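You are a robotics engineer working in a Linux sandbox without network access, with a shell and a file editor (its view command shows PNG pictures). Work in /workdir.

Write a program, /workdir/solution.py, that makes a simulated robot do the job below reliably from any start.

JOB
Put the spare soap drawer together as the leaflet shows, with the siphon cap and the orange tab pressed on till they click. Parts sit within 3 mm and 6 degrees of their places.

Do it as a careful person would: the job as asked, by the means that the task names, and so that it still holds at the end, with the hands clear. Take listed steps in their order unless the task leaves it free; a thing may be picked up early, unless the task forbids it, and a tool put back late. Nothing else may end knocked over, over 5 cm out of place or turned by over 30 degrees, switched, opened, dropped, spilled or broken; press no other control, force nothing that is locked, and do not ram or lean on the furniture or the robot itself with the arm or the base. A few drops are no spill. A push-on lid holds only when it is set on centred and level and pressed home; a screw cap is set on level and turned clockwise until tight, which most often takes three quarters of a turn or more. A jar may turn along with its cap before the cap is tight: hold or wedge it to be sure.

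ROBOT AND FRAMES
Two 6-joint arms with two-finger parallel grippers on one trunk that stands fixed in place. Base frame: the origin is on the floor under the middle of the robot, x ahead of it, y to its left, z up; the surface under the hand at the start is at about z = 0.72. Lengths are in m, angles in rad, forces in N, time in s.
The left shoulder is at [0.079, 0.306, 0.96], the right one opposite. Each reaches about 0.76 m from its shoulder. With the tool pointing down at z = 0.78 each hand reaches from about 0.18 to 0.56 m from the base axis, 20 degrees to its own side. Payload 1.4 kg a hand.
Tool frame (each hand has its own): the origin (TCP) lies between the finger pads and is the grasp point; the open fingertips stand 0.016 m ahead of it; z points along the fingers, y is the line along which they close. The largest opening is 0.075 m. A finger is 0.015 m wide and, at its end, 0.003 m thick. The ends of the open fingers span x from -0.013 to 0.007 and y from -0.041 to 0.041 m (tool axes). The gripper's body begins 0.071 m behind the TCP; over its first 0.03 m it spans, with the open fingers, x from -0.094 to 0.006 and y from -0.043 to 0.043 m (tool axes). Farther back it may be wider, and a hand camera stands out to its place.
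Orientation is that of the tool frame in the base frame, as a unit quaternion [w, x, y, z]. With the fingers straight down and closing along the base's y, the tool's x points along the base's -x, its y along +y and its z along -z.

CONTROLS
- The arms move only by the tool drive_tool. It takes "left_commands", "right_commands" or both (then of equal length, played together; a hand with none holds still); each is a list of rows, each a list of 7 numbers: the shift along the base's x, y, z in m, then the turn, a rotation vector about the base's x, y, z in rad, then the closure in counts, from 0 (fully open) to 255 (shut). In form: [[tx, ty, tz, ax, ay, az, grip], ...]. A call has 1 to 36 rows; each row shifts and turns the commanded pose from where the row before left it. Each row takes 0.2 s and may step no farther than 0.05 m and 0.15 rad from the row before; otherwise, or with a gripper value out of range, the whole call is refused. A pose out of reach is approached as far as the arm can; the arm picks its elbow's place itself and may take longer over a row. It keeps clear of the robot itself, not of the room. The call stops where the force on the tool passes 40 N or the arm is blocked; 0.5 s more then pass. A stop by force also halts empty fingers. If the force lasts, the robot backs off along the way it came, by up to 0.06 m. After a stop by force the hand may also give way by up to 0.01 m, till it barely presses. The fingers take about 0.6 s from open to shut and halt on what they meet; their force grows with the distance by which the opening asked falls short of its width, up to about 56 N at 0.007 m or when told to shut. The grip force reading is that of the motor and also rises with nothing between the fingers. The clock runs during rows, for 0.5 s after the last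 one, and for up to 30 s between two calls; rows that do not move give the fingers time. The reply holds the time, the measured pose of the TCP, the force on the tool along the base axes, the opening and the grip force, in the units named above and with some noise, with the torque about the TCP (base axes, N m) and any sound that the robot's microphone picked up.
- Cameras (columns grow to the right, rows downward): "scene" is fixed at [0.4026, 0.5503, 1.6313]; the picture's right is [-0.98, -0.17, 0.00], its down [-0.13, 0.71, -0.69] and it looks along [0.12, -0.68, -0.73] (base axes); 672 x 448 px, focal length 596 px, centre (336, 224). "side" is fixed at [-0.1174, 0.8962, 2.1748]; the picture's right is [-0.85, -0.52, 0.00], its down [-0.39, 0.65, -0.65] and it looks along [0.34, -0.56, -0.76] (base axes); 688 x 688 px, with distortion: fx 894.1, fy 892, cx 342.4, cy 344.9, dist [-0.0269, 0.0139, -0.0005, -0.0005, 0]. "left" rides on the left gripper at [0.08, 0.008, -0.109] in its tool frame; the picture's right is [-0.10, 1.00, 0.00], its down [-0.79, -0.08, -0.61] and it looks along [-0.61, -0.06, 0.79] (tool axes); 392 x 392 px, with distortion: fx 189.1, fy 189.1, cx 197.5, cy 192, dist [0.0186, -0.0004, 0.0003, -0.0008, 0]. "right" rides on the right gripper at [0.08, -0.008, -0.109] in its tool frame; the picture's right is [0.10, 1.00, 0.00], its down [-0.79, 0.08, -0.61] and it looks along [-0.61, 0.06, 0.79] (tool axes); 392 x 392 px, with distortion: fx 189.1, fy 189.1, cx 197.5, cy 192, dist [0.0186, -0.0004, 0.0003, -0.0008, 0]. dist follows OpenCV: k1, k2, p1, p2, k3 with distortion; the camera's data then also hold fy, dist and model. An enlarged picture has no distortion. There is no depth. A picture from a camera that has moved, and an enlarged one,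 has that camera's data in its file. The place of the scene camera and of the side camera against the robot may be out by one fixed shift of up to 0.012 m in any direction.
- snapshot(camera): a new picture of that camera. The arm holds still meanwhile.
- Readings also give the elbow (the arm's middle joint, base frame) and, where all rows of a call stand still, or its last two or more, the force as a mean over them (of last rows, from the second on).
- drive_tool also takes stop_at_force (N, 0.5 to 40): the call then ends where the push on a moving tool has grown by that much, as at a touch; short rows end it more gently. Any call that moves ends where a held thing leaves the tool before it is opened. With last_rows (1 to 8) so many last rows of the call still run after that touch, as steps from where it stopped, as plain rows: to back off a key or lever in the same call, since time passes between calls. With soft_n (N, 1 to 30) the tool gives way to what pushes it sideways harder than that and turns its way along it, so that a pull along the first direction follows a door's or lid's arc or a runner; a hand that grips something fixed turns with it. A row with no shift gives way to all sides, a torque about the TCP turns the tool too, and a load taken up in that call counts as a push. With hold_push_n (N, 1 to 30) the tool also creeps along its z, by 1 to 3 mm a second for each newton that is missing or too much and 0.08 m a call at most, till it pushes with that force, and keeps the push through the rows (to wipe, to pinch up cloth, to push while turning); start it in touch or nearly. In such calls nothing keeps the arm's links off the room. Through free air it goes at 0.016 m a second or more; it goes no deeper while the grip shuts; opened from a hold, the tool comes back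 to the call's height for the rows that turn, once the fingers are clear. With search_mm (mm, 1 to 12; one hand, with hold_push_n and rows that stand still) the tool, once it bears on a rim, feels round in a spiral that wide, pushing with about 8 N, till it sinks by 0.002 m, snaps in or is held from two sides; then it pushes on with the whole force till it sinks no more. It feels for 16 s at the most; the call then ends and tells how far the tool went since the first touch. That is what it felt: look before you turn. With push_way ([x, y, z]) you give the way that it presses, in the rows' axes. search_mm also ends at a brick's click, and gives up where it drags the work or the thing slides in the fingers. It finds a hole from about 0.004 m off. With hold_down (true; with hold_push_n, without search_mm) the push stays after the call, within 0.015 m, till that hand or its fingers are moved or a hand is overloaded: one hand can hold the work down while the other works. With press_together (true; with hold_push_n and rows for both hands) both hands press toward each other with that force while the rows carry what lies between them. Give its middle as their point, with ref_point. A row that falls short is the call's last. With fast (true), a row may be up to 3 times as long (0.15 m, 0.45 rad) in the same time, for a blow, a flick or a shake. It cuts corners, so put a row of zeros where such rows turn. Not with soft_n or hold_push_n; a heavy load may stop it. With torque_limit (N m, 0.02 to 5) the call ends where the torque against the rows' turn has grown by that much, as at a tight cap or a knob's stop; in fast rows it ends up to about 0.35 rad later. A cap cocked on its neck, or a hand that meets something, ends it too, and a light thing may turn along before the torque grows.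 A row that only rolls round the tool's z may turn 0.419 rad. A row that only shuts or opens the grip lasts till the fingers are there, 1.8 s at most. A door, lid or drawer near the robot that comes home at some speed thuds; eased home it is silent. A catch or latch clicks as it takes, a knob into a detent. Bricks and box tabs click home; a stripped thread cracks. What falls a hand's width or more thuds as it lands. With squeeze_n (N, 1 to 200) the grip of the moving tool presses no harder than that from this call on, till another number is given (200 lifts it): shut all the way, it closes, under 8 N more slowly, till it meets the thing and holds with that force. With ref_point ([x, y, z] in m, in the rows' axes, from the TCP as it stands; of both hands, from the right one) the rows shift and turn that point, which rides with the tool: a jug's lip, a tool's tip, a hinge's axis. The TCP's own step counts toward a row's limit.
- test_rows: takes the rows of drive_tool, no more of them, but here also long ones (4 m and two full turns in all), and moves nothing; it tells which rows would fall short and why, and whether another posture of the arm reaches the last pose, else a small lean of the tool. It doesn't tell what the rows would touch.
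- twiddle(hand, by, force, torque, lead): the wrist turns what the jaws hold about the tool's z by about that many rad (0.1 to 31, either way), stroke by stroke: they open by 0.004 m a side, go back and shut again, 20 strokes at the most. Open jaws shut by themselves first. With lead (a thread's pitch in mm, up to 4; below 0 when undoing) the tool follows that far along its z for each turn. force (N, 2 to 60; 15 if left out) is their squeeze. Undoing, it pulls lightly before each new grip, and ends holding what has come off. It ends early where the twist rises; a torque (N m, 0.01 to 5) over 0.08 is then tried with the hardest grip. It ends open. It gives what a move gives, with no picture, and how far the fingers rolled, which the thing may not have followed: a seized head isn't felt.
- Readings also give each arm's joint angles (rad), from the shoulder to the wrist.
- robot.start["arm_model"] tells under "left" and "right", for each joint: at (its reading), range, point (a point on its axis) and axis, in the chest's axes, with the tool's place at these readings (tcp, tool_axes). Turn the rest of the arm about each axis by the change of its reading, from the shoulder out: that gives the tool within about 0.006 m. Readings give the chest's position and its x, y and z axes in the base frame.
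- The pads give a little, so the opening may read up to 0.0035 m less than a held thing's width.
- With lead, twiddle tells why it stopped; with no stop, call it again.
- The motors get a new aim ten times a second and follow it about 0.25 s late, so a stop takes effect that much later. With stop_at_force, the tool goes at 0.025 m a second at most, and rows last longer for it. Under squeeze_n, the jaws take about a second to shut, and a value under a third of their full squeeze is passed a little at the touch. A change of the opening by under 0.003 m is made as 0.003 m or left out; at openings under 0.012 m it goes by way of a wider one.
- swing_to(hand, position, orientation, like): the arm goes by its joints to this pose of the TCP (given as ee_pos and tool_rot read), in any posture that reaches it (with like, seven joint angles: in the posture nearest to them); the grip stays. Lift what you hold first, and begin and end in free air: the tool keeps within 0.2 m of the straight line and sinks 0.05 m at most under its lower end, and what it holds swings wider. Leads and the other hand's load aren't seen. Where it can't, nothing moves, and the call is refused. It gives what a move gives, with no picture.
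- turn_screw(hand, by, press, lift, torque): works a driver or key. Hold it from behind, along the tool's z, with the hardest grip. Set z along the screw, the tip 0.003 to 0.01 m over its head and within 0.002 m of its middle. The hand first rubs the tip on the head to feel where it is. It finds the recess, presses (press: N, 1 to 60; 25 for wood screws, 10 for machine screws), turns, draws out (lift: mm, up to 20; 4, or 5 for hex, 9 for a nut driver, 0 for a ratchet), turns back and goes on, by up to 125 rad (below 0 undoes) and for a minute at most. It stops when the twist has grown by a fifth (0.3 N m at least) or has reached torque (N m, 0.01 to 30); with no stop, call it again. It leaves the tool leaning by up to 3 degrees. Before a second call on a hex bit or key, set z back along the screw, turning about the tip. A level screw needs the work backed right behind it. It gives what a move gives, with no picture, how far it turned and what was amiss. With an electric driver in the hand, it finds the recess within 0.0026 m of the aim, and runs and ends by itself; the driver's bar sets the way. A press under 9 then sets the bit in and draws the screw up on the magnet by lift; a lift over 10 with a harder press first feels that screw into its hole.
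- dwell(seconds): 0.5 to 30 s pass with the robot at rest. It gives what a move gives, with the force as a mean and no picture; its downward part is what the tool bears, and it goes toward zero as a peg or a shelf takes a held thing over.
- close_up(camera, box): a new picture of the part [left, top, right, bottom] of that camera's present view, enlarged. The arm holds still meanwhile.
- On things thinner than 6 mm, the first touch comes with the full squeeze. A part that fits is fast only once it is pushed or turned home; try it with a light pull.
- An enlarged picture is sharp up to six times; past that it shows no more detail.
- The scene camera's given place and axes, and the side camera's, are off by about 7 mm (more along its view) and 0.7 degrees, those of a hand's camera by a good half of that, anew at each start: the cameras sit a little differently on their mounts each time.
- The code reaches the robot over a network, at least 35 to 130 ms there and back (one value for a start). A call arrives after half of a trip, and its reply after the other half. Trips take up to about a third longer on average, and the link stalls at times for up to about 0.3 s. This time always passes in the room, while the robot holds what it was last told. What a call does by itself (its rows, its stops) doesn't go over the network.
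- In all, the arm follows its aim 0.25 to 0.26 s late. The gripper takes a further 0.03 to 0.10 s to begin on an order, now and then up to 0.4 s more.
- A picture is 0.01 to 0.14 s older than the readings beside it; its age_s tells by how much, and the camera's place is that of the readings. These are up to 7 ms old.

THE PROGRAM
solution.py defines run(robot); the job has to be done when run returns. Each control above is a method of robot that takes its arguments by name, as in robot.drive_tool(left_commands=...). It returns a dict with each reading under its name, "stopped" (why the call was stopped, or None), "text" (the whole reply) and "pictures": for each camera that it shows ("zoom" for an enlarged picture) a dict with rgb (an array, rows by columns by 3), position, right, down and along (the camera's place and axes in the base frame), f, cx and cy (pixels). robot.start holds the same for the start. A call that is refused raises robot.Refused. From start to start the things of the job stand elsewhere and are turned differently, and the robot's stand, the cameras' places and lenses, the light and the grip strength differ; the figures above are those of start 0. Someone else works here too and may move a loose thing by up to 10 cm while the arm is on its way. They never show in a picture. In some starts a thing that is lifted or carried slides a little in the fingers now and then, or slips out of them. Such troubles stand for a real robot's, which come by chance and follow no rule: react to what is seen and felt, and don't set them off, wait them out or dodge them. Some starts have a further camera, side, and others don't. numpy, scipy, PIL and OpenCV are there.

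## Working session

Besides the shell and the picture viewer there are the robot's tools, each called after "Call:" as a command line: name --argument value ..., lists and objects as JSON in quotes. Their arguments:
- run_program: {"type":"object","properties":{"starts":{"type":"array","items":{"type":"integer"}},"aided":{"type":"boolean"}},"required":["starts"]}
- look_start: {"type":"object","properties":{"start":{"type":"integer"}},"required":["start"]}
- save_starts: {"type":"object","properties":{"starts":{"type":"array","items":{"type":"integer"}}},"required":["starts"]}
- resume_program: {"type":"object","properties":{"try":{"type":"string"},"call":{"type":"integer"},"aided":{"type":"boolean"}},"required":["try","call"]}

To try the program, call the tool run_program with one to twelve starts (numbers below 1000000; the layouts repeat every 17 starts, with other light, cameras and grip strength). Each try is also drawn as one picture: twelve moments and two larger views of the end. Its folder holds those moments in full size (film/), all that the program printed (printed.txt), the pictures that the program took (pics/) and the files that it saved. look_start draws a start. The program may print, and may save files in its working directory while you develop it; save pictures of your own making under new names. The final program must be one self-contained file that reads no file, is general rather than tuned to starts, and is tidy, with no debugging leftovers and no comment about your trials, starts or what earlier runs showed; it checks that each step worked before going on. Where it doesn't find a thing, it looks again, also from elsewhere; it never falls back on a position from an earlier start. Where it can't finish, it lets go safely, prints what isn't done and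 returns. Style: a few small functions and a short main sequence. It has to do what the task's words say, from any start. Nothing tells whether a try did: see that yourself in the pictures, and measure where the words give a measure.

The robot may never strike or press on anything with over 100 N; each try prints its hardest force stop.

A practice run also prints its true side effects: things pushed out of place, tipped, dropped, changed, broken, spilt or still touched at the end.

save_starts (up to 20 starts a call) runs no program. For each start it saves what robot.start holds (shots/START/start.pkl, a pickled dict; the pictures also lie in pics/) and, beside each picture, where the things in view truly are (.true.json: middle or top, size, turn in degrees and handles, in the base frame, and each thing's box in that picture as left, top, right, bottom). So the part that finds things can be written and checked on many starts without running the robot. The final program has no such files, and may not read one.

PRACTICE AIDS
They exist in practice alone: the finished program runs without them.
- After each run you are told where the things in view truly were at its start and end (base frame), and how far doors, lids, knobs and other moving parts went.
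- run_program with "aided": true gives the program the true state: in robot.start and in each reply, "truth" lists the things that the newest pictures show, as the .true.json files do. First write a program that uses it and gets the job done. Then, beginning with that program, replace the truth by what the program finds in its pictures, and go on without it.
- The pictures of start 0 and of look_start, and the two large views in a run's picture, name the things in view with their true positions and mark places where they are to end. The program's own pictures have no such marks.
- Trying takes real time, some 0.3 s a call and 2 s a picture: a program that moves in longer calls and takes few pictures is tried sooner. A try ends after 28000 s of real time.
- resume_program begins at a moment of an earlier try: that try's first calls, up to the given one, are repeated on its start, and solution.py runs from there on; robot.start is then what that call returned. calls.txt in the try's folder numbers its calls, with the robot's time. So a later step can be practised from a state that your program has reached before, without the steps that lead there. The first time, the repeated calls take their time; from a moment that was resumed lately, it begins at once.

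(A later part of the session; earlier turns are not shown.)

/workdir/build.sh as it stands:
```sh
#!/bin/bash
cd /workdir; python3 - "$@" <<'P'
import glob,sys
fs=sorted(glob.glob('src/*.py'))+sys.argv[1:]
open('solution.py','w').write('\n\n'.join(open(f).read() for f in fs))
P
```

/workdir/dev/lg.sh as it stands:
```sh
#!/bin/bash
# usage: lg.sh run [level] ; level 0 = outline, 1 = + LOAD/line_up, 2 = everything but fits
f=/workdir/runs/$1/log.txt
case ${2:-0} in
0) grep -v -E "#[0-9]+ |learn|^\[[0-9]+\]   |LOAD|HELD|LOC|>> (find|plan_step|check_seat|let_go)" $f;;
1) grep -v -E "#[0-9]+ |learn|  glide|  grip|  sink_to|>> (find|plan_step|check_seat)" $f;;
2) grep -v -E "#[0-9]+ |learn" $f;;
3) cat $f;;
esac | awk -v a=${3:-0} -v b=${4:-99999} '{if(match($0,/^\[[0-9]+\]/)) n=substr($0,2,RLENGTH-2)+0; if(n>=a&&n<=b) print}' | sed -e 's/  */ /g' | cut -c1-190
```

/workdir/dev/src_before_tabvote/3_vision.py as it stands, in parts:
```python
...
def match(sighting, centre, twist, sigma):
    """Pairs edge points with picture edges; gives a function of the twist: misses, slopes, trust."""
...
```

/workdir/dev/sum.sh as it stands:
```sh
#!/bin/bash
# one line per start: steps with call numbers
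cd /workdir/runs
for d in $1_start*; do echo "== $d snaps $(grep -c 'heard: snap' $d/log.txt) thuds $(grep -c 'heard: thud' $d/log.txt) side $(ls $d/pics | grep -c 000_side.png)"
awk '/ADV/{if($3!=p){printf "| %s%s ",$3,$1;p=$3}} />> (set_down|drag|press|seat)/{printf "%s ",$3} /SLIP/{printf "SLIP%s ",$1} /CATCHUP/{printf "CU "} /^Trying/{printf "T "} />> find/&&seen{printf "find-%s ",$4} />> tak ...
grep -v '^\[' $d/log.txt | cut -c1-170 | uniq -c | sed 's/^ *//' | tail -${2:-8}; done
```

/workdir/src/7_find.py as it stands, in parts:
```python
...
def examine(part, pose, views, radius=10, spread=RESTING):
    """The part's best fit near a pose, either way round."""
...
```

Call:
run_program --starts '[429,430,431,432,433,435,437,439,441,442,443,445]' --aided true

```text
start 429: the program ran to its end; ended at 1373 s after 596 calls; force stops 0; side effects: none; picture: runs/044_start429/film.png
truly, at the start (base frame, m): liquid gate middle [0.347, 0.318, 0.759], turned 9.0 degrees; powder sieve middle [0.295, 0.393, 0.76], turned -63.0 degrees; softener cup middle [0.554, -0.282, 0.757], turned -163.0 degrees; softener grid middle [0.438, -0.281, 0.74], turned 136.0 degrees; drawer front panel middle [0.525, 0.363, 0.763], turned 82.0 degrees; siphon cap middle [0.594, -0.164, 0.737], turned -7.0 degrees; release tab middle [0.537, -0.031, 0.736], turned 36.0 degrees; soap drawer board middle [0.489, 0.117, 0.732], turned -81.0 degrees; soap drawer body middle [0.548, 0.126, 0.758], turned -81.0 degrees
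truly, at the end (base frame, m): liquid gate middle [0.56, 0.177, 0.763], turned -81.0 degrees; powder sieve middle [0.622, 0.08, 0.764], turned 99.0 degrees; softener cup middle [0.519, 0.114, 0.761], turned -81.0 degrees; softener grid middle [0.519, 0.114, 0.795], turned 99.0 degrees; drawer front panel middle [0.456, 0.112, 0.765], turned -81.0 degrees; siphon cap middle [0.535, 0.117, 0.762], turned -118.0 degrees; release tab middle [0.61, 0.128, 0.786], turned 99.0 degrees; soap drawer board middle [0.489, 0.117, 0.732], turned -81.0 degrees; soap drawer body middle [0.548, 0.126, 0.758], turned -81.0 degrees

start 430: the program ran to its end; ended at 1566 s after 662 calls; force stops 0; side effects: none; picture: runs/044_start430/film.png
truly, at the start (base frame, m): liquid gate middle [0.459, 0.148, 0.759], turned 13.0 degrees; powder sieve middle [0.506, 0.03, 0.76], turned -54.0 degrees; softener cup middle [0.454, -0.053, 0.757], turned -169.0 degrees; softener grid middle [0.541, -0.409, 0.74], turned 154.0 degrees; drawer front panel middle [0.542, 0.238, 0.763], turned -77.0 degrees; siphon cap middle [0.743, -0.269, 0.737], turned 51.0 degrees; release tab middle [0.617, -0.16, 0.736], turned 64.0 degrees; soap drawer board middle [0.615, -0.043, 0.732], turned -77.0 degrees
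truly, at the end (base frame, m): liquid gate middle [0.669, 0.024, 0.764], turned 103.0 degrees; powder sieve middle [0.739, -0.068, 0.765], turned -77.0 degrees; softener cup middle [0.634, -0.042, 0.762], turned -77.0 degrees; softener grid middle [0.635, -0.042, 0.796], turned 103.0 degrees; drawer front panel middle [0.571, -0.05, 0.767], turned -77.0 degrees; siphon cap middle [0.65, -0.038, 0.763], turned 170.0 degrees; release tab middle [0.723, -0.021, 0.786], turned 103.0 degrees

start 431: the program ran to its end; ended at 1118 s after 478 calls; force stops 0; side effects: none; picture: runs/044_start431/film.png
truly, at the start (base frame, m): liquid gate middle [0.387, 0.181, 0.759], turned -7.0 degrees; powder sieve middle [0.539, 0.091, 0.76], turned -51.0 degrees; softener cup middle [0.43, -0.404, 0.757], turned -36.0 degrees; softener grid middle [0.262, -0.397, 0.74], turned -174.0 degrees; drawer front panel middle [0.566, 0.231, 0.763], turned 102.0 degrees; siphon cap middle [0.374, -0.14, 0.737], turned -40.0 degrees; release tab middle [0.287, -0.07, 0.734], turned 66.0 degrees; soap drawer board middle [0.468, -0.052, 0.732], turned -97.0 degrees; soap drawer body middle [0.528, -0.059, 0.758], turned -97.0 degrees
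truly, at the end (base frame, m): liquid gate middle [0.553, -0.013, 0.763], turned -97.0 degrees; powder sieve middle [0.586, -0.124, 0.764], turned -97.0 degrees; softener cup middle [0.497, -0.063, 0.761], turned -97.0 degrees; softener grid middle [0.497, -0.063, 0.795], turned -97.0 degrees; drawer front panel middle [0.435, -0.048, 0.765], turned -97.0 degrees; siphon cap middle [0.513, -0.065, 0.762], turned -111.0 degrees; release tab middle [0.588, -0.074, 0.786], turned -97.0 degrees; soap drawer board middle [0.468, -0.052, 0.732], turned -97.0 degrees

start 432: the program ran to its end; ended at 2051 s after 700 calls; force stops 0; side effects: soap sieve is still touched; picture: runs/044_start432/film.png
truly, at the start (base frame, m): liquid gate middle [0.413, 0.263, 0.759], turned 9.0 degrees; powder sieve middle [0.452, 0.143, 0.76], turned 84.0 degrees; softener cup middle [0.522, -0.299, 0.757], turned -148.0 degrees; softener grid middle [0.438, -0.06, 0.74], turned -142.0 degrees; drawer front panel middle [0.584, 0.273, 0.763], turned -106.0 degrees; siphon cap middle [0.466, 0.034, 0.737], turned -160.0 degrees; release tab middle [0.593, -0.191, 0.736], turned 52.0 degrees
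truly, at the end (base frame, m): liquid gate middle [0.573, 0.114, 0.765], turned 97.0 degrees; powder sieve middle [0.2, -0.299, 0.959], turned -91.0 degrees; softener cup middle [0.522, -0.299, 0.757], turned -148.0 degrees; softener grid middle [0.438, -0.06, 0.74], turned -142.0 degrees; drawer front panel middle [0.584, 0.273, 0.763], turned -106.0 degrees; siphon cap middle [0.431, 0.38, 0.737], turned -164.0 degrees; release tab middle [0.593, -0.191, 0.736], turned 52.0 degrees

start 433: the program ran to its end; ended at 1296 s after 543 calls; force stops 0; side effects: none; picture: runs/044_start433/film.png
truly, at the start (base frame, m): liquid gate middle [0.46, 0.171, 0.759], turned -5.0 degrees; powder sieve middle [0.635, 0.273, 0.76], turned -141.0 degrees; softener cup middle [0.452, -0.299, 0.757], turned 118.0 degrees; softener grid middle [0.553, -0.339, 0.74], turned -14.0 degrees; drawer front panel middle [0.647, 0.144, 0.763], turned 177.0 degrees; siphon cap middle [0.372, -0.458, 0.737], turned -104.0 degrees; release tab middle [0.426, -0.071, 0.736], turned -20.0 degrees; soap drawer board middle [0.552, -0.057, 0.732], turned -95.0 degrees; soap drawer body middle [0.612, -0.062, 0.758], turned -95.0 degrees
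truly, at the end (base frame, m): liquid gate middle [0.635, -0.015, 0.763], turned 86.0 degrees; powder sieve middle [0.673, -0.123, 0.764], turned -94.0 degrees; softener cup middle [0.581, -0.067, 0.761], turned -94.0 degrees; softener grid middle [0.581, -0.067, 0.795], turned -94.0 degrees; drawer front panel middle [0.518, -0.055, 0.765], turned -95.0 degrees; siphon cap middle [0.597, -0.068, 0.762], turned -70.0 degrees; release tab middle [0.672, -0.074, 0.786], turned -94.0 degrees

start 435: the program ran to its end; ended at 1138 s after 483 calls; force stops 0; side effects: none; picture: runs/044_start435/film.png
truly, at the start (base frame, m): liquid gate middle [0.389, 0.216, 0.759], turned -10.0 degrees; powder sieve middle [0.367, 0.314, 0.76], turned -63.0 degrees; softener cup middle [0.453, -0.217, 0.757], turned 62.0 degrees; softener grid middle [0.277, -0.425, 0.737], turned 71.0 degrees; drawer front panel middle [0.522, 0.282, 0.763], turned 100.0 degrees; siphon cap middle [0.379, 0.109, 0.737], turned -59.0 degrees; release tab middle [0.347, -0.129, 0.736], turned 139.0 degrees; soap drawer board middle [0.461, -0.019, 0.732], turned -100.0 degrees; soap drawer body middle [0.52, -0.029, 0.758], turned -100.0 degrees
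truly, at the end (base frame, m): liquid gate middle [0.547, 0.017, 0.763], turned 80.0 degrees; powder sieve middle [0.575, -0.095, 0.764], turned -100.0 degrees; softener cup middle [0.488, -0.03, 0.761], turned -100.0 degrees; softener grid middle [0.488, -0.031, 0.795], turned -100.0 degrees; drawer front panel middle [0.428, -0.013, 0.765], turned -100.0 degrees; siphon cap middle [0.504, -0.033, 0.762], turned 57.0 degrees; release tab middle [0.579, -0.045, 0.786], turned 80.0 degrees

start 437: the program ran to its end; ended at 1416 s after 623 calls; force stops 0; side effects: none; picture: runs/044_start437/film.png
truly, at the start (base frame, m): liquid gate middle [0.366, 0.251, 0.759], turned 3.0 degrees; powder sieve middle [0.327, 0.352, 0.76], turned -144.0 degrees; softener cup middle [0.542, -0.141, 0.757], turned 76.0 degrees; softener grid middle [0.524, -0.31, 0.74], turned -162.0 degrees; drawer front panel middle [0.51, 0.352, 0.763], turned 106.0 degrees; siphon cap middle [0.359, -0.04, 0.737], turned 93.0 degrees; release tab middle [0.31, 0.057, 0.734], turned 91.0 degrees; soap drawer board middle [0.487, 0.037, 0.732], turned -87.0 degrees; soap drawer body middle [0.547, 0.04, 0.758], turned -87.0 degrees
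truly, at the end (base frame, m): liquid gate middle [0.563, 0.09, 0.763], turned -87.0 degrees; powder sieve middle [0.616, -0.013, 0.764], turned -87.0 degrees; softener cup middle [0.517, 0.031, 0.761], turned -87.0 degrees; softener grid middle [0.517, 0.031, 0.795], turned -87.0 degrees; drawer front panel middle [0.453, 0.035, 0.765], turned -87.0 degrees; siphon cap middle [0.533, 0.032, 0.762], turned -65.0 degrees; release tab middle [0.608, 0.037, 0.786], turned 93.0 degrees

start 439: the program ran to its end; ended at 1270 s after 555 calls; force stops 0; side effects: none; picture: runs/044_start439/film.png
truly, at the start (base frame, m): liquid gate middle [0.497, 0.073, 0.759], turned -4.0 degrees; powder sieve middle [0.455, -0.045, 0.76], turned 117.0 degrees; softener cup middle [0.577, -0.447, 0.757], turned -98.0 degrees; softener grid middle [0.594, -0.378, 0.74], turned 86.0 degrees; drawer front panel middle [0.517, 0.219, 0.763], turned -165.0 degrees; siphon cap middle [0.628, -0.323, 0.737], turned 24.0 degrees; release tab middle [0.399, -0.372, 0.734], turned -124.0 degrees
truly, at the end (base frame, m): liquid gate middle [0.675, -0.11, 0.763], turned -94.0 degrees; powder sieve middle [0.715, -0.218, 0.764], turned 86.0 degrees; softener cup middle [0.622, -0.163, 0.761], turned -94.0 degrees; softener grid middle [0.622, -0.164, 0.795], turned 86.0 degrees; drawer front panel middle [0.559, -0.152, 0.765], turned -94.0 degrees; siphon cap middle [0.638, -0.164, 0.762], turned 150.0 degrees; release tab middle [0.713, -0.169, 0.786], turned -94.0 degrees

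start 441: the program ran to its end; ended at 1064 s after 455 calls; force stops 0; side effects: none; picture: runs/044_start441/film.png
truly, at the start (base frame, m): liquid gate middle [0.383, 0.269, 0.759], turned -4.0 degrees; powder sieve middle [0.41, 0.351, 0.76], turned -56.0 degrees; softener cup middle [0.502, -0.182, 0.757], turned -17.0 degrees; softener grid middle [0.389, -0.347, 0.737], turned 155.0 degrees; drawer front panel middle [0.435, 0.207, 0.763], turned 173.0 degrees; siphon cap middle [0.393, -0.076, 0.737], turned 5.0 degrees; release tab middle [0.292, -0.062, 0.734], turned 90.0 degrees; soap drawer board middle [0.477, 0.042, 0.732], turned -94.0 degrees; soap drawer body middle [0.537, 0.038, 0.758], turned -94.0 degrees
truly, at the end (base frame, m): liquid gate middle [0.56, 0.086, 0.763], turned 86.0 degrees; powder sieve middle [0.599, -0.023, 0.764], turned -94.0 degrees; softener cup middle [0.506, 0.033, 0.761], turned -94.0 degrees; softener grid middle [0.506, 0.033, 0.795], turned -94.0 degrees; drawer front panel middle [0.443, 0.044, 0.765], turned -94.0 degrees; release tab middle [0.598, 0.027, 0.786], turned 86.0 degrees; soap drawer board middle [0.477, 0.042, 0.732], turned -94.0 degrees

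start 442: the program ran to its end; ended at 1705 s after 635 calls; force stops 0; side effects: none; picture: runs/044_start442/film.png
truly, at the start (base frame, m): liquid gate middle [0.496, 0.041, 0.759], turned -13.0 degrees; powder sieve middle [0.622, 0.008, 0.76], turned -51.0 degrees; softener cup middle [0.536, -0.501, 0.757], turned -158.0 degrees; softener grid middle [0.398, -0.499, 0.74], turned 130.0 degrees; drawer front panel middle [0.671, 0.129, 0.763], turned 162.0 degrees; siphon cap middle [0.548, -0.398, 0.737], turned 24.0 degrees; release tab middle [0.505, -0.331, 0.736], turned -41.0 degrees; soap drawer board middle [0.555, -0.198, 0.732], turned -103.0 degrees; soap drawer body middle [0.614, -0.211, 0.758], turned -103.0 degrees
truly, at the end (base frame, m): liquid gate middle [0.644, -0.166, 0.763], turned -103.0 degrees; powder sieve middle [0.667, -0.279, 0.764], turned -103.0 degrees; softener cup middle [0.583, -0.21, 0.761], turned -103.0 degrees; softener grid middle [0.584, -0.21, 0.795], turned 77.0 degrees; drawer front panel middle [0.523, -0.19, 0.765], turned -102.0 degrees; siphon cap middle [0.599, -0.213, 0.762], turned -73.0 degrees; release tab middle [0.673, -0.23, 0.786], turned -103.0 degrees; soap drawer board middle [0.555, -0.198, 0.732], turned -103.0 degrees

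start 443: the program ran to its end; ended at 2084 s after 850 calls; force stops 0; side effects: none; picture: runs/044_start443/film.png
truly, at the start (base frame, m): liquid gate middle [0.495, 0.229, 0.759], turned 5.0 degrees; powder sieve middle [0.592, 0.152, 0.76], turned -20.0 degrees; softener cup middle [0.523, -0.101, 0.757], turned -70.0 degrees; softener grid middle [0.544, -0.372, 0.74], turned -125.0 degrees; drawer front panel middle [0.479, 0.118, 0.763], turned -69.0 degrees; siphon cap middle [0.446, -0.013, 0.733], turned 133.0 degrees; release tab middle [0.508, -0.282, 0.736], turned -140.0 degrees; soap drawer board middle [0.625, 0.02, 0.732], turned -85.0 degrees; soap drawer body middle [0.685, 0.026, 0.758], turned -85.0 degrees; door middle [-0.107, -0.692, 0.999], turned to 0.0 degrees (shut 0.0, open 100.0)
truly, at the end (base frame, m): liquid gate middle [0.694, 0.078, 0.764], turned -86.0 degrees; powder sieve middle [0.749, -0.025, 0.765], turned -86.0 degrees; softener cup middle [0.649, 0.018, 0.762], turned -85.0 degrees; softener grid middle [0.649, 0.018, 0.796], turned -85.0 degrees; drawer front panel middle [0.585, 0.019, 0.767], turned -86.0 degrees; siphon cap middle [0.665, 0.019, 0.763], turned 162.0 degrees; release tab middle [0.74, 0.025, 0.786], turned -86.0 degrees
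truly, parts that move: door turns from 0 (shut) to 100 (open) degrees: 0 at the start, 0 to 0 on the way, 0 at the end

start 445: the program ran to its end; ended at 2429 s after 746 calls; force stops 0; side effects: none; picture: runs/044_start445/film.png
truly, at the start (base frame, m): liquid gate middle [0.339, 0.218, 0.759], turned 3.0 degrees; powder sieve middle [0.275, 0.325, 0.76], turned -174.0 degrees; softener cup middle [0.429, -0.156, 0.757], turned 32.0 degrees; softener grid middle [0.323, -0.337, 0.736], turned 96.0 degrees; drawer front panel middle [0.471, 0.258, 0.763], turned 78.0 degrees; siphon cap middle [0.44, -0.368, 0.737], turned 20.0 degrees; release tab middle [0.33, -0.089, 0.736], turned 159.0 degrees; soap drawer board middle [0.46, 0.004, 0.732], turned -87.0 degrees; soap drawer body middle [0.52, 0.007, 0.758], turned -87.0 degrees
truly, at the end (base frame, m): liquid gate middle [0.537, 0.058, 0.763], turned -87.0 degrees; powder sieve middle [0.589, -0.045, 0.764], turned -87.0 degrees; softener cup middle [0.49, -0.001, 0.761], turned -87.0 degrees; softener grid middle [0.49, -0.001, 0.795], turned 93.0 degrees; drawer front panel middle [0.536, 0.243, 0.746], turned 74.0 degrees; siphon cap middle [0.506, 0.0, 0.762], turned 162.0 degrees; release tab middle [0.582, 0.004, 0.786], turned -87.0 degrees
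```

```bash
cd /workdir && ./build.sh && cmp solution.py dev/clean_043.py; for s in 432 445 442 443; do dev/sum.sh 044 12 | awk "/== 044_start$s/{p=1;print;next} /^==/{p=0} p"; done | cut -c1-420; dev/lg.sh 044_start432 0 60 1000 | cut -c1-140 | head -70
```

```text
== 044_start432 snaps 0 thuds 0 side 1
| gate[33] seat | sieve[93] drag find-drawer set_down set_down drag find-drawer find-sieve T T find-sieve T find-sieve find-sieve 
1 Trying again: something was moved meanwhile.
1 Trying again: the right arm met something.
1 Trying again: the sieve is not to be found.
1 Stopped: the sieve is not to be found. Not done: sieve, cup, cap, grid, tab, panel
1 real 4996 s, cpu 1176, 700 calls, 264 MB
== 044_start445 snaps 2 thuds 0 side 1
| gate[35] seat | sieve[156] set_down T find-sieve seat CU | cup[264] seat CU | cap[302] seat press | grid[368] seat CU CU | tab[415] seat press | panel[525] T find-panel T find-panel T find-panel T find-panel T find-panel find-panel T T find-panel 
1 Trying again: the sieve is not where it was.
4 Trying again: no hand gets the panel to its place.
1 Trying again: the panel is not where it was.
1 Trying again: something was moved meanwhile.
1 Trying again: the panel is not where it was.
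1 Stopped: no hand gets the panel to its place. Not done: panel
1 real 4963 s, cpu 1335, 746 calls, 337 MB
== 044_start442 snaps 2 thuds 0 side 1
CU | gate[35] seat | sieve[135] seat CU | cup[191] find-cup T seat | cap[260] set_down seat CU press | grid[361] seat | tab[429] seat CU press CU | panel[490] T find-panel T find-panel find-panel T set_down seat 
1 Trying again: something was moved meanwhile.
1 Trying again: no hand gets the panel to its place.
1 Trying again: the panel is not where it was.
1 Trying again: something was moved meanwhile.
1 real 3668 s, cpu 666, 635 calls, 337 MB
== 044_start443 snaps 2 thuds 0 side 1
| gate[32] drag find-drawer seat T set_down T find-gate set_down SLIP[143] T find-gate seat | sieve[267] set_down drag find-drawer set_down T find-sieve T find-sieve T find-sieve seat | cup[426] SLIP[442] T find-cup CU CU seat | cap[492] set_down seat press CU | grid[590] seat | tab[630] seat press CU CU | panel[699] drag find-drawer seat SLIP[736] T find-panel T find-panel T find-panel seat 
1 Trying again: the gate has swung in the fingers.
1 Trying again: the gate is not where it was.
1 Trying again: the part slipped out of the fingers.
3 Trying again: the sieve is not where it was.
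2 Trying again: the part slipped out of the fingers.
2 Trying again: the panel is not where it was.
1 real 3964 s, cpu 516, 850 calls, 338 MB
[61] >> seat left
[93] << check_seat gate MISFIT [ 0.1 -0. 0. 0.1 -0.1 -0.1]
[93] ADV sieve t=471
[94] >> take
[112] >> drag left
[123] << find drawer body [ -2.54 -22.26 30.38] err [ -2.54 -22.26 0.38] 0.3
[123] ADV sieve t=627
[124] >> take
[136] >> set_down left
[149] ADV sieve t=732
[150] >> take
[163] >> set_down left
[175] ADV sieve t=861
[176] >> take
[189] >> drag left
[199] << find drawer body [ -2.42 -67.34 30.77] err [ -2.42 -67.34 0.77] 0.5
[199] ADV sieve t=997
[200] << plan_step right tilt 51 w 24.0 cost 3.9 None q [0.77 1.34 0.62 0.38 0.47 0.4 ]
[200] >> take
[207] << find sieve [-130.13 -176.04 32.62] err [ -2.35 -67.58 1.62] 0.1
Trying again: something was moved meanwhile.
[207] ADV sieve t=1037
[208] << plan_step right tilt 51 w 24.0 cost 2.9 None q [ 0.83 0.94 1.42 -0.05 0.41 0.35]
[208] >> take
[226] TEXT ['stopped in row 1 (right hand): the held thing left the tool; the commanded pose is now the measured one']
Trying again: the right arm met something.
[226] ADV sieve t=1093
Trying again: the sieve is not to be found.
[407] ADV sieve t=2714
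[516] << find sieve [-120.14 -272.82 16.5 ] err [-436.56 128.74 -213.5 ] -52.9
[516] << plan_step left tilt 1 w 40.8 cost 7.3 [-299.51 -182.85 24.9 ] q [-0.56 0.66 1.92 0.61 0.04 -0.3 ]
[516] >> take
Stopped: the sieve is not to be found. Not done: sieve, cup, cap, grid, tab, panel
real 4996 s, cpu 1176, 700 calls, 264 MB
```

```bash
cd /workdir && dev/lg.sh 044_start432 3 200 232 | grep -v has_left | cut -c1-140 | head -50; sed -n 218,232p runs/044_start432/calls.txt | tr '\n' ';'; echo; dev/lg.sh 044_start445 3 0 800 | grep -E "find panel|check_heading|Trying|ADV panel" | cut -c1-130 | head -40
```

```text
[200] >> plan_step sieve
[200] << plan_step right tilt 51 w 24.0 cost 3.9 None q [0.77 1.34 0.62 0.38 0.47 0.4 ]
[200] >> take
[204] #167 examine search sieve 0.22 270 [15.1 -2. 0.2 -0.4 0.3 0.8]
[204] >> find sieve
[207] #168 examine search sieve 0.84 295 [-1. 0.4 1.1 0.2 0.1 7. ]
[207] << find sieve [-130.13 -176.04 32.62] err [ -2.35 -67.58 1.62] 0.1
Trying again: something was moved meanwhile.
[207] ADV sieve t=1037
[208] >> plan_step sieve
[208] << plan_step right tilt 51 w 24.0 cost 2.9 None q [ 0.83 0.94 1.42 -0.05 0.41 0.35]
[208] >> take
[211] grip calls 1 40.0 ->40.0
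[212] #181 sight search sieve 0.71 261 [ 0.5 -0.6 1.4 -0.3 -0.3 0. ]
[212] #182 sight search sieve 0.71 261 [ 0.5 -0.6 1.4 -0.2 -0.3 4. ]
[213] glide calls 1 by [ 0.9 -1.1 0.2] miss [-0.6 -0.5 -0.1 0.2 -0. -0.1]
[214] #183 sight search sieve 0.71 261 [-0.8 -1. 0.3 -0. -0.1 0.2]
[214] #184 sight search sieve 0.71 261 [-0.9 -1.1 0.3 -0.1 -0.1 4.3]
[215] glide calls 1 by [ -0.3 -0.5 -22.6] miss [ 0.9 1.3 -1.1 0.1 -0.2 -0.2]
[216] glide calls 1 by [-0.9 -1.3 -5.9] miss [ 0.7 -1.5 -1.5 -0.4 -0.2 -0.2]
[219] sink_to calls 3 by 1.5 short 0.5
[220] #185 sight search sieve 0.63 223 [ 1. 1.9 -0.4 -0.2 -0.3 -0.3]
[220] #186 sight search sieve 0.64 222 [ 1.1 2. -0.4 -0.1 -0.3 3.4]
[221] glide calls 1 by [-0.6 2.3 6.1] miss [ 2.5 -1.3 -4.2 -0.4 -0.3 -0. ]
[222] glide calls 1 by [-2.5 1.3 -2.8] miss [ 1.8 -2.1 -2. -0.5 -0.5 -0. ]
[224] sink_to calls 2 by 2.0 short -0.9
[225] #187 sight search sieve 0.63 221 [-1.6 -1.6 -0.2 0. 0. 0.1]
[225] #188 sight search sieve 0.62 221 [-1.6 -1.6 -0.2 -0. 0. 4.1]
[226] TEXT ['stopped in row 1 (right hand): the held thing left the tool; the commanded pose is now the measured one']
Trying again: the right arm met something.
[226] ADV sieve t=1093
[227] >> find sieve
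[228] glide calls 1 by [ 0. 0. 30.] miss [ 2.5 -2.6 -4.2 -0.2 -0.3 0. ]
[231] #194 examine search sieve 0.38 278 [ 0.1 0.4 -0.4 0. -0.1 2.3]
[231] #195 examine search sieve 0.33 303 [18.8 -3.6 -3.3 -2.8 -0.1 3.9]
[232] #196 examine search sieve 0.31 252 [-4.2 0.1 0.1 0.1 0.1 12.6]
[232] #197 examine search sieve 0.21 319 [ 5.5 -3.4 0.2 -0.4 -2.4 12.6]
218 583.1 s drive_tool;219 584.9 s drive_tool;220 585.0 s close_up;221 588.0 s drive_tool;222 590.0 s drive_tool;223 591.7 s drive_tool;224 593.3 s drive_tool;225 593.4 s close_up;226 595.7 s drive_tool;227 595.9 s snapshot;228 598.6 s drive_tool;229 605.0 s drive_tool;230 605.1 s snapshot;231 606.1 s close_up;232 608.2 s close_up;
[84] >> find panel
[109] << find panel [-458.85 -108.78 11.8 ] err [-205.63 -72.98 -22.2 ] 105.0
Trying again: the sieve is not where it was.
[265] >> check_heading cup
[303] >> check_heading cap
[416] >> check_heading tab
[525] ADV panel t=2813
[526] >> check_heading panel
Trying again: no hand gets the panel to its place.
[528] ADV panel t=2827
[529] >> find panel
[554] << find panel [-458.84 -93.71 11.84] err [-218.38 -110.32 -5.16] 105.2
[554] >> check_heading panel
Trying again: no hand gets the panel to its place.
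[556] ADV panel t=3181
[557] >> find panel
[584] << find panel [-458.85 -95.03 11.82] err [-218.39 -111.64 -5.18] 105.2
[584] >> check_heading panel
Trying again: no hand gets the panel to its place.
[586] ADV panel t=3509
[587] >> find panel
[611] << find panel [-458.85 -95.06 11.79] err [-218.39 -111.67 -5.21] 105.2
[611] >> check_heading panel
Trying again: no hand gets the panel to its place.
[613] ADV panel t=3801
[614] >> find panel
[638] << find panel [-253.12 4.07 13.21] err [-12.66 -12.54 -3.79] 0.5
[638] >> check_heading panel
Trying again: the panel is not where it was.
[653] ADV panel t=4120
[654] >> find panel
[679] << find panel [-230.11 5.72 35.79] err [ 4.73 -22.61 18.79] 180.1
[679] >> check_heading panel
[684] >> find panel
[710] << find panel [-218.83 97.08 35.69] err [16.01 68.75 18.69] 198.8
Trying again: something was moved meanwhile.
[710] ADV panel t=4666
[711] >> check_heading panel
Trying again: the panel is not where it was.
[717] ADV panel t=4689
```

```bash
cd /workdir && dev/lg.sh 044_start445 3 35 112 | grep -E "panel|take|find " | cut -c1-110 | awk '{if($0~/#/){if($6>0.6)print}else print}' | tail -22; dev/lg.sh 044_start445 3 614 680 | grep -E "panel" | awk '{if($0~/#/){if($6>0.62||$3~/check|sight/)print}else print}' | cut -c1-100 | head -30
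```

```text
[79] << find cap [ 372.14 -101.25 8.49] err [ 1.84 -1.74 0.49] -11.1
[79] >> find cup
[82] << find cup [158.42 -99.16 27.85] err [ 0.4 0.24 -0.15] 0.4
[82] >> find tab
[84] << find tab [ 86.58 -195.02 6.81] err [ 0.66 -0.26 -0.19] 180.3
[84] >> find panel
[86] #293 examine search panel 0.62 275 [ 0.1 -0.9 -0.3 1. -1. 5.6]
[86] #295 examine search panel 0.67 251 [ 3.1 -17.6 1.3 -5.6 1.5 6.4]
[89] #305 examine search panel 0.63 346 [ 3.9 16.3 -0.1 0.4 -3.8 2.5]
[89] #307 examine search panel 0.62 346 [ 5. 16.3 0.1 0.4 -3.8 2.6]
[90] #309 examine search panel 0.61 346 [ 3.1 -15.7 0. 0.6 -3.8 6.1]
[90] #311 examine search panel 0.61 346 [ 4.2 -9.5 -0.3 -0.7 -3.6 5.9]
[91] #314 examine search panel 0.66 153 [ -1.4 -16. -0.2 -0.1 0.7 -3.3]
[91] #317 examine search panel 0.64 197 [ 3.2 -7. 0.3 0.1 0.1 -3.5]
[92] #321 examine search panel 0.71 244 [ 1.6 -14.7 2.5 0.3 6.1 -0.8]
[93] #327 examine search panel 0.71 244 [ 1.4 3.9 2.5 -1.5 6.1 -4.6]
[104] #375 examine search panel 0.62 271 [ 5.7 -1.7 -0.9 0.3 1.5 -0.4]
[107] #408 examine_tumbled fit panel 0.61 313 [-10.4 -2.6 2.5 -3.1 10.8 0.9]
[109] << find panel [-458.85 -108.78 11.8 ] err [-205.63 -72.98 -22.2 ] 105.0
[109] >> find sieve
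[112] << find sieve [-330.38 -228.85 31.43] err [ 0. -0.83 0.43] 180.3
[112] >> take
[614] >> find panel
[616] #1591 examine search panel 0.66 253 [ 1.7 -17.6 1.1 -5.6 1.5 6.4]
[619] #1601 examine search panel 0.63 346 [ 3.9 15.6 0.1 0.9 -3.8 2.6]
[620] #1605 examine search panel 0.63 346 [ 3.1 -14. -0.2 0. -3.8 6. ]
[620] #1607 examine search panel 0.63 346 [ 4.2 -1.7 -0.2 0.4 -3.7 6. ]
[621] #1610 examine search panel 0.64 150 [ -0.6 -17.8 2.5 0.1 -0.2 -3.7]
[622] #1617 examine search panel 0.69 244 [ 1.5 -10.2 2.6 -0.6 6.1 -1. ]
[623] #1622 examine search panel 0.64 153 [ 1. -15.6 -0.1 -0.1 -0.7 -7.4]
[626] #1643 examine search panel 0.69 135 [ 0.7 -10.3 -0.2 -0.2 -0.2 -3.6]
[626] #1646 examine search panel 0.69 124 [-9. -6.4 0.1 0.1 -0.1 -3.6]
[627] #1656 examine_tumbled fit panel 0.73 254 [-0. 1.7 -0.3 -5.6 0.7 0. ]
[627] #1657 examine_tumbled fit panel 0.73 256 [ 0. 1.6 -0.3 -5.5 0.9 0.1]
[627] #1672 examine_tumbled refine panel 0.73 256 [-0. -0.1 0.3 0. -0.1 -0. ]
[628] #1674 examine_tumbled fit panel 0.64 312 [ 3.9 1. 0.6 -1.5 -3.8 -0.5]
[628] #1676 examine_tumbled fit panel 0.65 356 [ 4.7 1.8 -0.1 1.4 -3.9 0.7]
[629] #1705 examine_tumbled fit panel 0.64 331 [ 1.6 0. -0.8 3.1 3.3 -0.2]
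[629] #1706 examine_tumbled fit panel 0.72 204 [-1.8 1. -0.4 -5.2 -3.5 -1.8]
[629] #1707 examine_tumbled fit panel 0.69 195 [-2.2 0.8 0.1 -5.5 -3.6 -1.8]
[629] #1722 examine_tumbled refine panel 0.64 331 [ 0.1 0.2 -0.5 0. -0. -0. ]
[632] #1724 examine search panel 0.66 277 [10.1 14.1 -3.1 -1.2 0.2 10.3]
[637] #1740 examine search panel 0.67 205 [-27. -4.4 0.2 -0.1 0.8 -10.1]
[638] #1742 examine search panel 0.74 274 [-6.5 8.2 2.9 3.3 -2.2 3.8]
[638] << find panel [-253.12 4.07 13.21] err [-12.66 -12.54 -3.79] 0.5
[638] >> check_heading panel
[640] #1745 examine search panel 0.80 159 [12. 3.1 -3.2 0.9 -2.6 -4. ]
[640] #1747 examine search panel 0.84 119 [ 5.8 1. -0.5 0.7 -2.5 -4. ]
[640] >> plan_step panel
[645] #1749 sight search panel 0.60 288 [ 11.9 3.9 -11.8 0.7 -0.1 -0.2]
[645] #1750 sight search panel 0.60 288 [ 14.4 3.3 -11.9 0.3 -1.4 -4.1]
[647] #1751 sight search panel 0.55 371 [ 1.1 2.1 -2.5 -0.8 0.4 -0.1]
```

View /workdir/runs/044_start445/film.png

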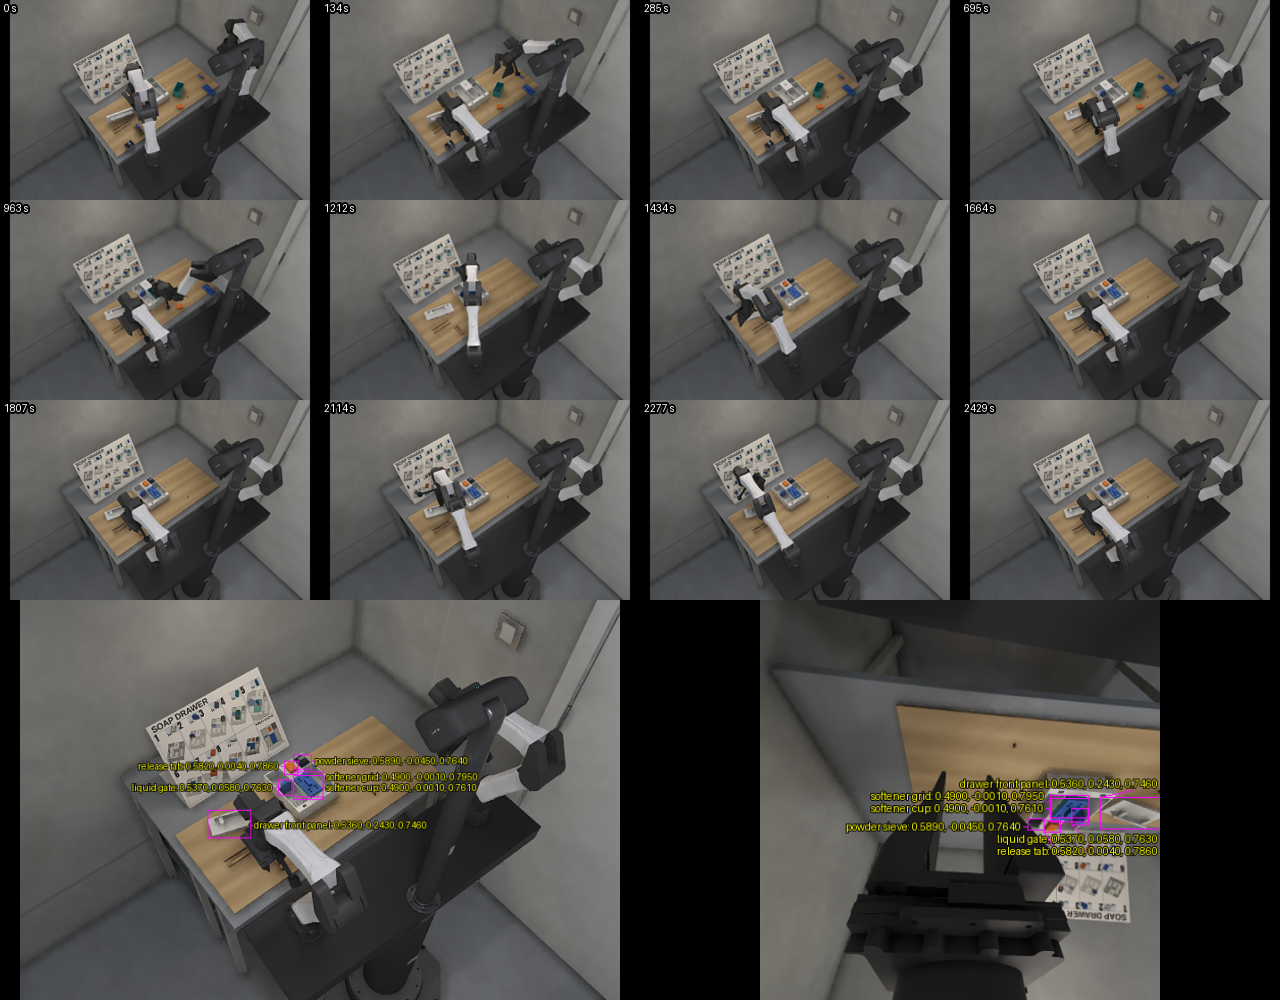

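```bash
cd /workdir && python3 - <<'P'
import glob,re
import numpy as np
n=0
for f in sorted(glob.glob('/workdir/runs/04[24]_*/log.txt')):
    run=f.split('/')[-2];fits=[];a=None
    C={int(l.split()[0]):l.split()[-1] for l in open(f.replace('log','calls'))}
    for l in open(f):
        m=re.match(r'\[(\d+)\] >> find (\w+)',l)
        if m: a=int(m[1]);fits=[]
        m=re.match(r'\[(\d+)\] #\d+ examine(_tumbled refine| search) \w+ ([\d.]+) (\d+)',l)
        if m: fits.append((int(m[1]),float(m[3]),int(m[4])))
        m=re.match(r'\[(\d+)\] << find (\w+) \[(.*?)\] err \[(.*?)\]',l)
        if m and fits:
            n+=1;b=int(m[1]);e=np.array(m[4].split(),float)
            mv=[k for k in range(fits[0][0],b+1) if C[k]=='drive_tool']
            ev=lambda x:x[2]*(x[1]-.45)
            fx=max([x for x in fits if not mv or x[0]<mv[0]] or [(0,0,0)],key=ev);hd=max([x for x in fits if mv and x[0]>=mv[0]] or [(0,0,0)],key=ev)
            if np.linalg.norm(e)>9 or (mv and hd[1]<.7): print(run[:3],run[-3:],m[2],a,b,'fixed',fx[1:],'hand',hd[1:],'at',np.array(m[3].split(),float).round(),'err',e.round())
print(n)
P
```

```text
042 405 tab 54 61 fixed (0.87, 224) hand (0.71, 124) at [ 230. -242.   16.] err [-1. -4. 11.]
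042 405 tab 681 705 fixed (0.84, 288) hand (0.7, 91) at [  4. 108.  16.] err [  1.  33. -47.]
042 405 tab 707 726 fixed (0.82, 288) hand (0.59, 143) at [ -8. 112.  12.] err [-12.  36. -51.]
042 405 tab 728 747 fixed (0.81, 288) hand (0.56, 124) at [ 4. 74. 64.] err [ 0. -1.  1.]
042 405 tab 876 886 fixed (0.9, 224) hand (0.62, 120) at [25. 58. 62.] err [-0.  0.  1.]
044 432 sieve 204 207 fixed (0.84, 295) hand (0, 0) at [-130. -176.   33.] err [ -2. -68.   2.]
044 432 sieve 409 516 fixed (0.45, 169) hand (0.57, 342) at [-120. -273.   16.] err [-437.  129. -214.]
044 435 grid 322 328 fixed (0.79, 396) hand (0, 0) at [ 504. -131.    7.] err [-8. -2.  5.]
044 442 panel 60 89 fixed (0.74, 274) hand (0.69, 330) at [ 141. -257.   22.] err [ 485. -236.  -12.]
044 442 panel 494 509 fixed (0.67, 343) hand (0, 0) at [-459.  -59.   35.] err [-116.  -39.    1.]
044 442 panel 516 538 fixed (0.71, 278) hand (0.74, 198) at [-118.  108.   34.] err [225. 129.  -0.]
044 443 gate 105 130 fixed (0.73, 168) hand (0.82, 145) at [-300.  -56.   11.] err [  1. -34.   0.]
044 443 gate 144 162 fixed (0.89, 153) hand (0.74, 159) at [-327. -145.    5.] err [  0. -35.   1.]
044 443 sieve 347 353 fixed (0.85, 310) hand (0.9, 212) at [-170. -129.   29.] err [  3. -55.  -2.]
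044 443 sieve 360 366 fixed (0.85, 310) hand (0.9, 212) at [-170. -129.   29.] err [  2. -55.  -2.]
044 443 sieve 373 379 fixed (0.85, 310) hand (0.89, 212) at [-170. -129.   29.] err [  2. -55.  -2.]
044 443 cup 443 447 fixed (0.92, 388) hand (0, 0) at [ 267. -129.   27.] err [  6. -52.  -1.]
044 445 panel 84 109 fixed (0.71, 244) hand (0.6, 312) at [-459. -109.   12.] err [-206.  -73.  -22.]
044 445 panel 529 554 fixed (0.73, 244) hand (0.59, 398) at [-459.  -94.   12.] err [-218. -110.   -5.]
044 445 panel 557 584 fixed (0.72, 244) hand (0.61, 389) at [-459.  -95.   12.] err [-218. -112.   -5.]
044 445 panel 587 611 fixed (0.72, 244) hand (0.59, 364) at [-459.  -95.   12.] err [-218. -112.   -5.]
044 445 panel 614 638 fixed (0.62, 521) hand (0.74, 274) at [-253.    4.   13.] err [-13. -13.  -4.]
044 445 panel 654 679 fixed (0.75, 259) hand (0.71, 222) at [-230.    6.   36.] err [  5. -23.  19.]
044 445 panel 684 710 fixed (0.71, 244) hand (0.68, 273) at [-219.   97.   36.] err [16. 69. 19.]
044 445 panel 718 744 fixed (0.72, 244) hand (0.64, 402) at [-459.  -92.   12.] err [-224. -121.   -5.]
202
```

```bash
cd /workdir && python3 - <<'P'
import glob,re,collections
import numpy as np
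D=collections.defaultdict(list)
for f in sorted(glob.glob('/workdir/runs/0[34]*/log.txt')):
    run=f.split('/')[-2];fits=[];a=None
    if run[:3]<'034': continue
    C={int(l.split()[0]):l.split()[-1] for l in open(f.replace('log','calls'))}
    for l in open(f):
        m=re.match(r'\[(\d+)\] >> find (\w+)',l)
        if m: a=int(m[1]);fits=[]
        m=re.match(r'\[(\d+)\] #(\d+) examine(_tumbled refine| search) \w+ ([\d.]+) (\d+)',l)
        if m: fits.append((int(m[1]),float(m[4]),int(m[5]),int(m[2])))
        m=re.match(r'\[(\d+)\] << find (panel|sieve) \[(.*?)\]( err \[(.*?)\])?',l)
        if m and fits:
            b=int(m[1]);e=np.array((m[5] or '0 0 0').split(),float)
            mv=[k for k in range(fits[0][0],b+1) if C.get(k)=='drive_tool']
            last=max([x for x in fits if x[0]==fits[-1][0]],key=lambda x:x[2]*(x[1]-.45))
            if abs(e[0])<7 and abs(e[2])<7: D[m[2],'hand' if mv else 'fixed'].append((last[1],last[2],run[:3]+'_'+run.split('start')[1],last[3]))
for k,v in D.items(): print(k,len(v),sorted(v)[:9])
P
dev/lg.sh 044_start443 3 335 362 | grep -v "has_left" | cut -c1-120 | head -24; python3 - <<'P'
import re
for l in open('/workdir/runs/044_start442/log.txt'):
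    m=re.match(r'\[(\d+)\] #(\d+) examine\S* \w+ panel ([\d.]+) (\d+)',l)
    if m and float(m[3])>=.7: print(m[1],m[2],m[3],m[4],end=' | ')
P
```

```text
('panel', 'fixed') 58 [(0.7, 968, '036_77', 84), (0.71, 834, '036_78', 284), (0.72, 1007, '036_81', 25), (0.73, 413, '039_316', 26), (0.73, 540, '039_315', 397), (0.74, 384, '039_311', 25), (0.75, 336, '039_300', 23), (0.75, 412, '044_430', 28), (0.75, 664, '035_70', 52)]
('sieve', 'fixed') 60 [(0.74, 570, '041_411', 192), (0.81, 575, '036_73', 129), (0.81, 590, '042_607', 30), (0.81, 598, '036_77', 86), (0.81, 607, '036_81', 27), (0.82, 292, '042_602', 30), (0.82, 308, '044_435', 32), (0.82, 310, '039_316', 28), (0.82, 490, '041_406', 27)]
('panel', 'hand') 11 [(0.73, 242, '041_405', 532), (0.75, 215, '041_405', 471), (0.75, 244, '041_405', 655), (0.77, 325, '044_442', 1110), (0.78, 232, '041_405', 588), (0.81, 858, '036_73', 561), (0.91, 318, '039_307', 122), (0.93, 234, '044_443', 854), (0.93, 239, '044_443', 811)]
('sieve', 'hand') 6 [(0.86, 309, '041_410', 113), (0.89, 212, '044_443', 412), (0.89, 214, '044_445', 742), (0.9, 212, '039_314', 103), (0.9, 212, '044_443', 376), (0.9, 212, '044_443', 394)]
[335] glide calls 1 by [ 0.2 -0.5 -10.2] miss [ 0.1 0.4 -0.6 0.3 0.2 -0.2]
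[336] sink_to calls 1 by -3.4 short 0.4
[336] >> let_go left
[337] grip calls 1 30 ->30.3
[338] glide calls 1 by [-0. 0. 35.] miss [-0.4 -2. -2.6 -0.2 0.1 -0. ]
[339] #353 sight search sieve 0.83 250 [-0.7 -0.4 -3.5 -0. 0. -0.1]
[339] #354 sight search sieve 0.83 250 [-0.7 -0.4 -3.5 -0. 0. 3.9]
[339] ADV sieve t=1637
[340] >> plan_step sieve
[340] << plan_step right tilt 54 w 40.8 cost 6.3 None q [ 0.89 1.24 0.97 -0.02 -0.38 -0.2 ]
[340] >> take
[344] #366 examine search sieve 0.82 310 [ 2.7 -3.5 0. -0.6 -0.2 7. ]
[345] grip calls 1 56.8 ->56.6
[346] #367 sight search sieve 0.35 90 [-1.2 1. -1.2 -0.1 0. 0.1]
[346] #368 sight search sieve 0.40 93 [ 1.8 1.2 -0.9 0. 0.1 5.3]
Trying again: the sieve is not where it was.
[346] ADV sieve t=1665
[347] >> find sieve
[350] #375 examine search sieve 0.85 310 [-0.5 -0.6 -1.2 -0.2 -0.1 11.3]
[353] #376 examine search sieve 0.90 212 [-4.9 10.8 -2.4 -0.5 0. 3.9]
[353] << find sieve [-170.18 -129.46 29.07] err [ 2.53 -55.11 -1.93] 1.2
[353] >> plan_step sieve
[353] << plan_step right tilt 54 w 40.8 cost 6.6 None q [ 0.9 1.2 1.02 -0.02 -0.38 -0.21]
[353] >> take
73 142 0.72 274 | 73 143 0.71 274 | 73 166 0.74 274 | 87 230 0.74 311 | 87 240 0.70 330 | 88 253 0.70 328 | 89 278 0.72 271 | 89 280 0.70 292 | 493 684 0.75 254 | 509 797 0.72 274 | 509 798 0.71 274 | 509 819 0.72 274 | 531 883 0.71 278 | 531 884 0.71 271 | 531 907 0.71 278 | 538 968 0.74 198 | 558 1037 0.70 279 | 558 1038 0.70 277 | 558 1059 0.70 277 | 559 1062 0.71 273 | 559 1063 0.71 274 | 559 1084 0.73 269 | 563 1110 0.77 325 | 566 1113 0.84 342 | 
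```

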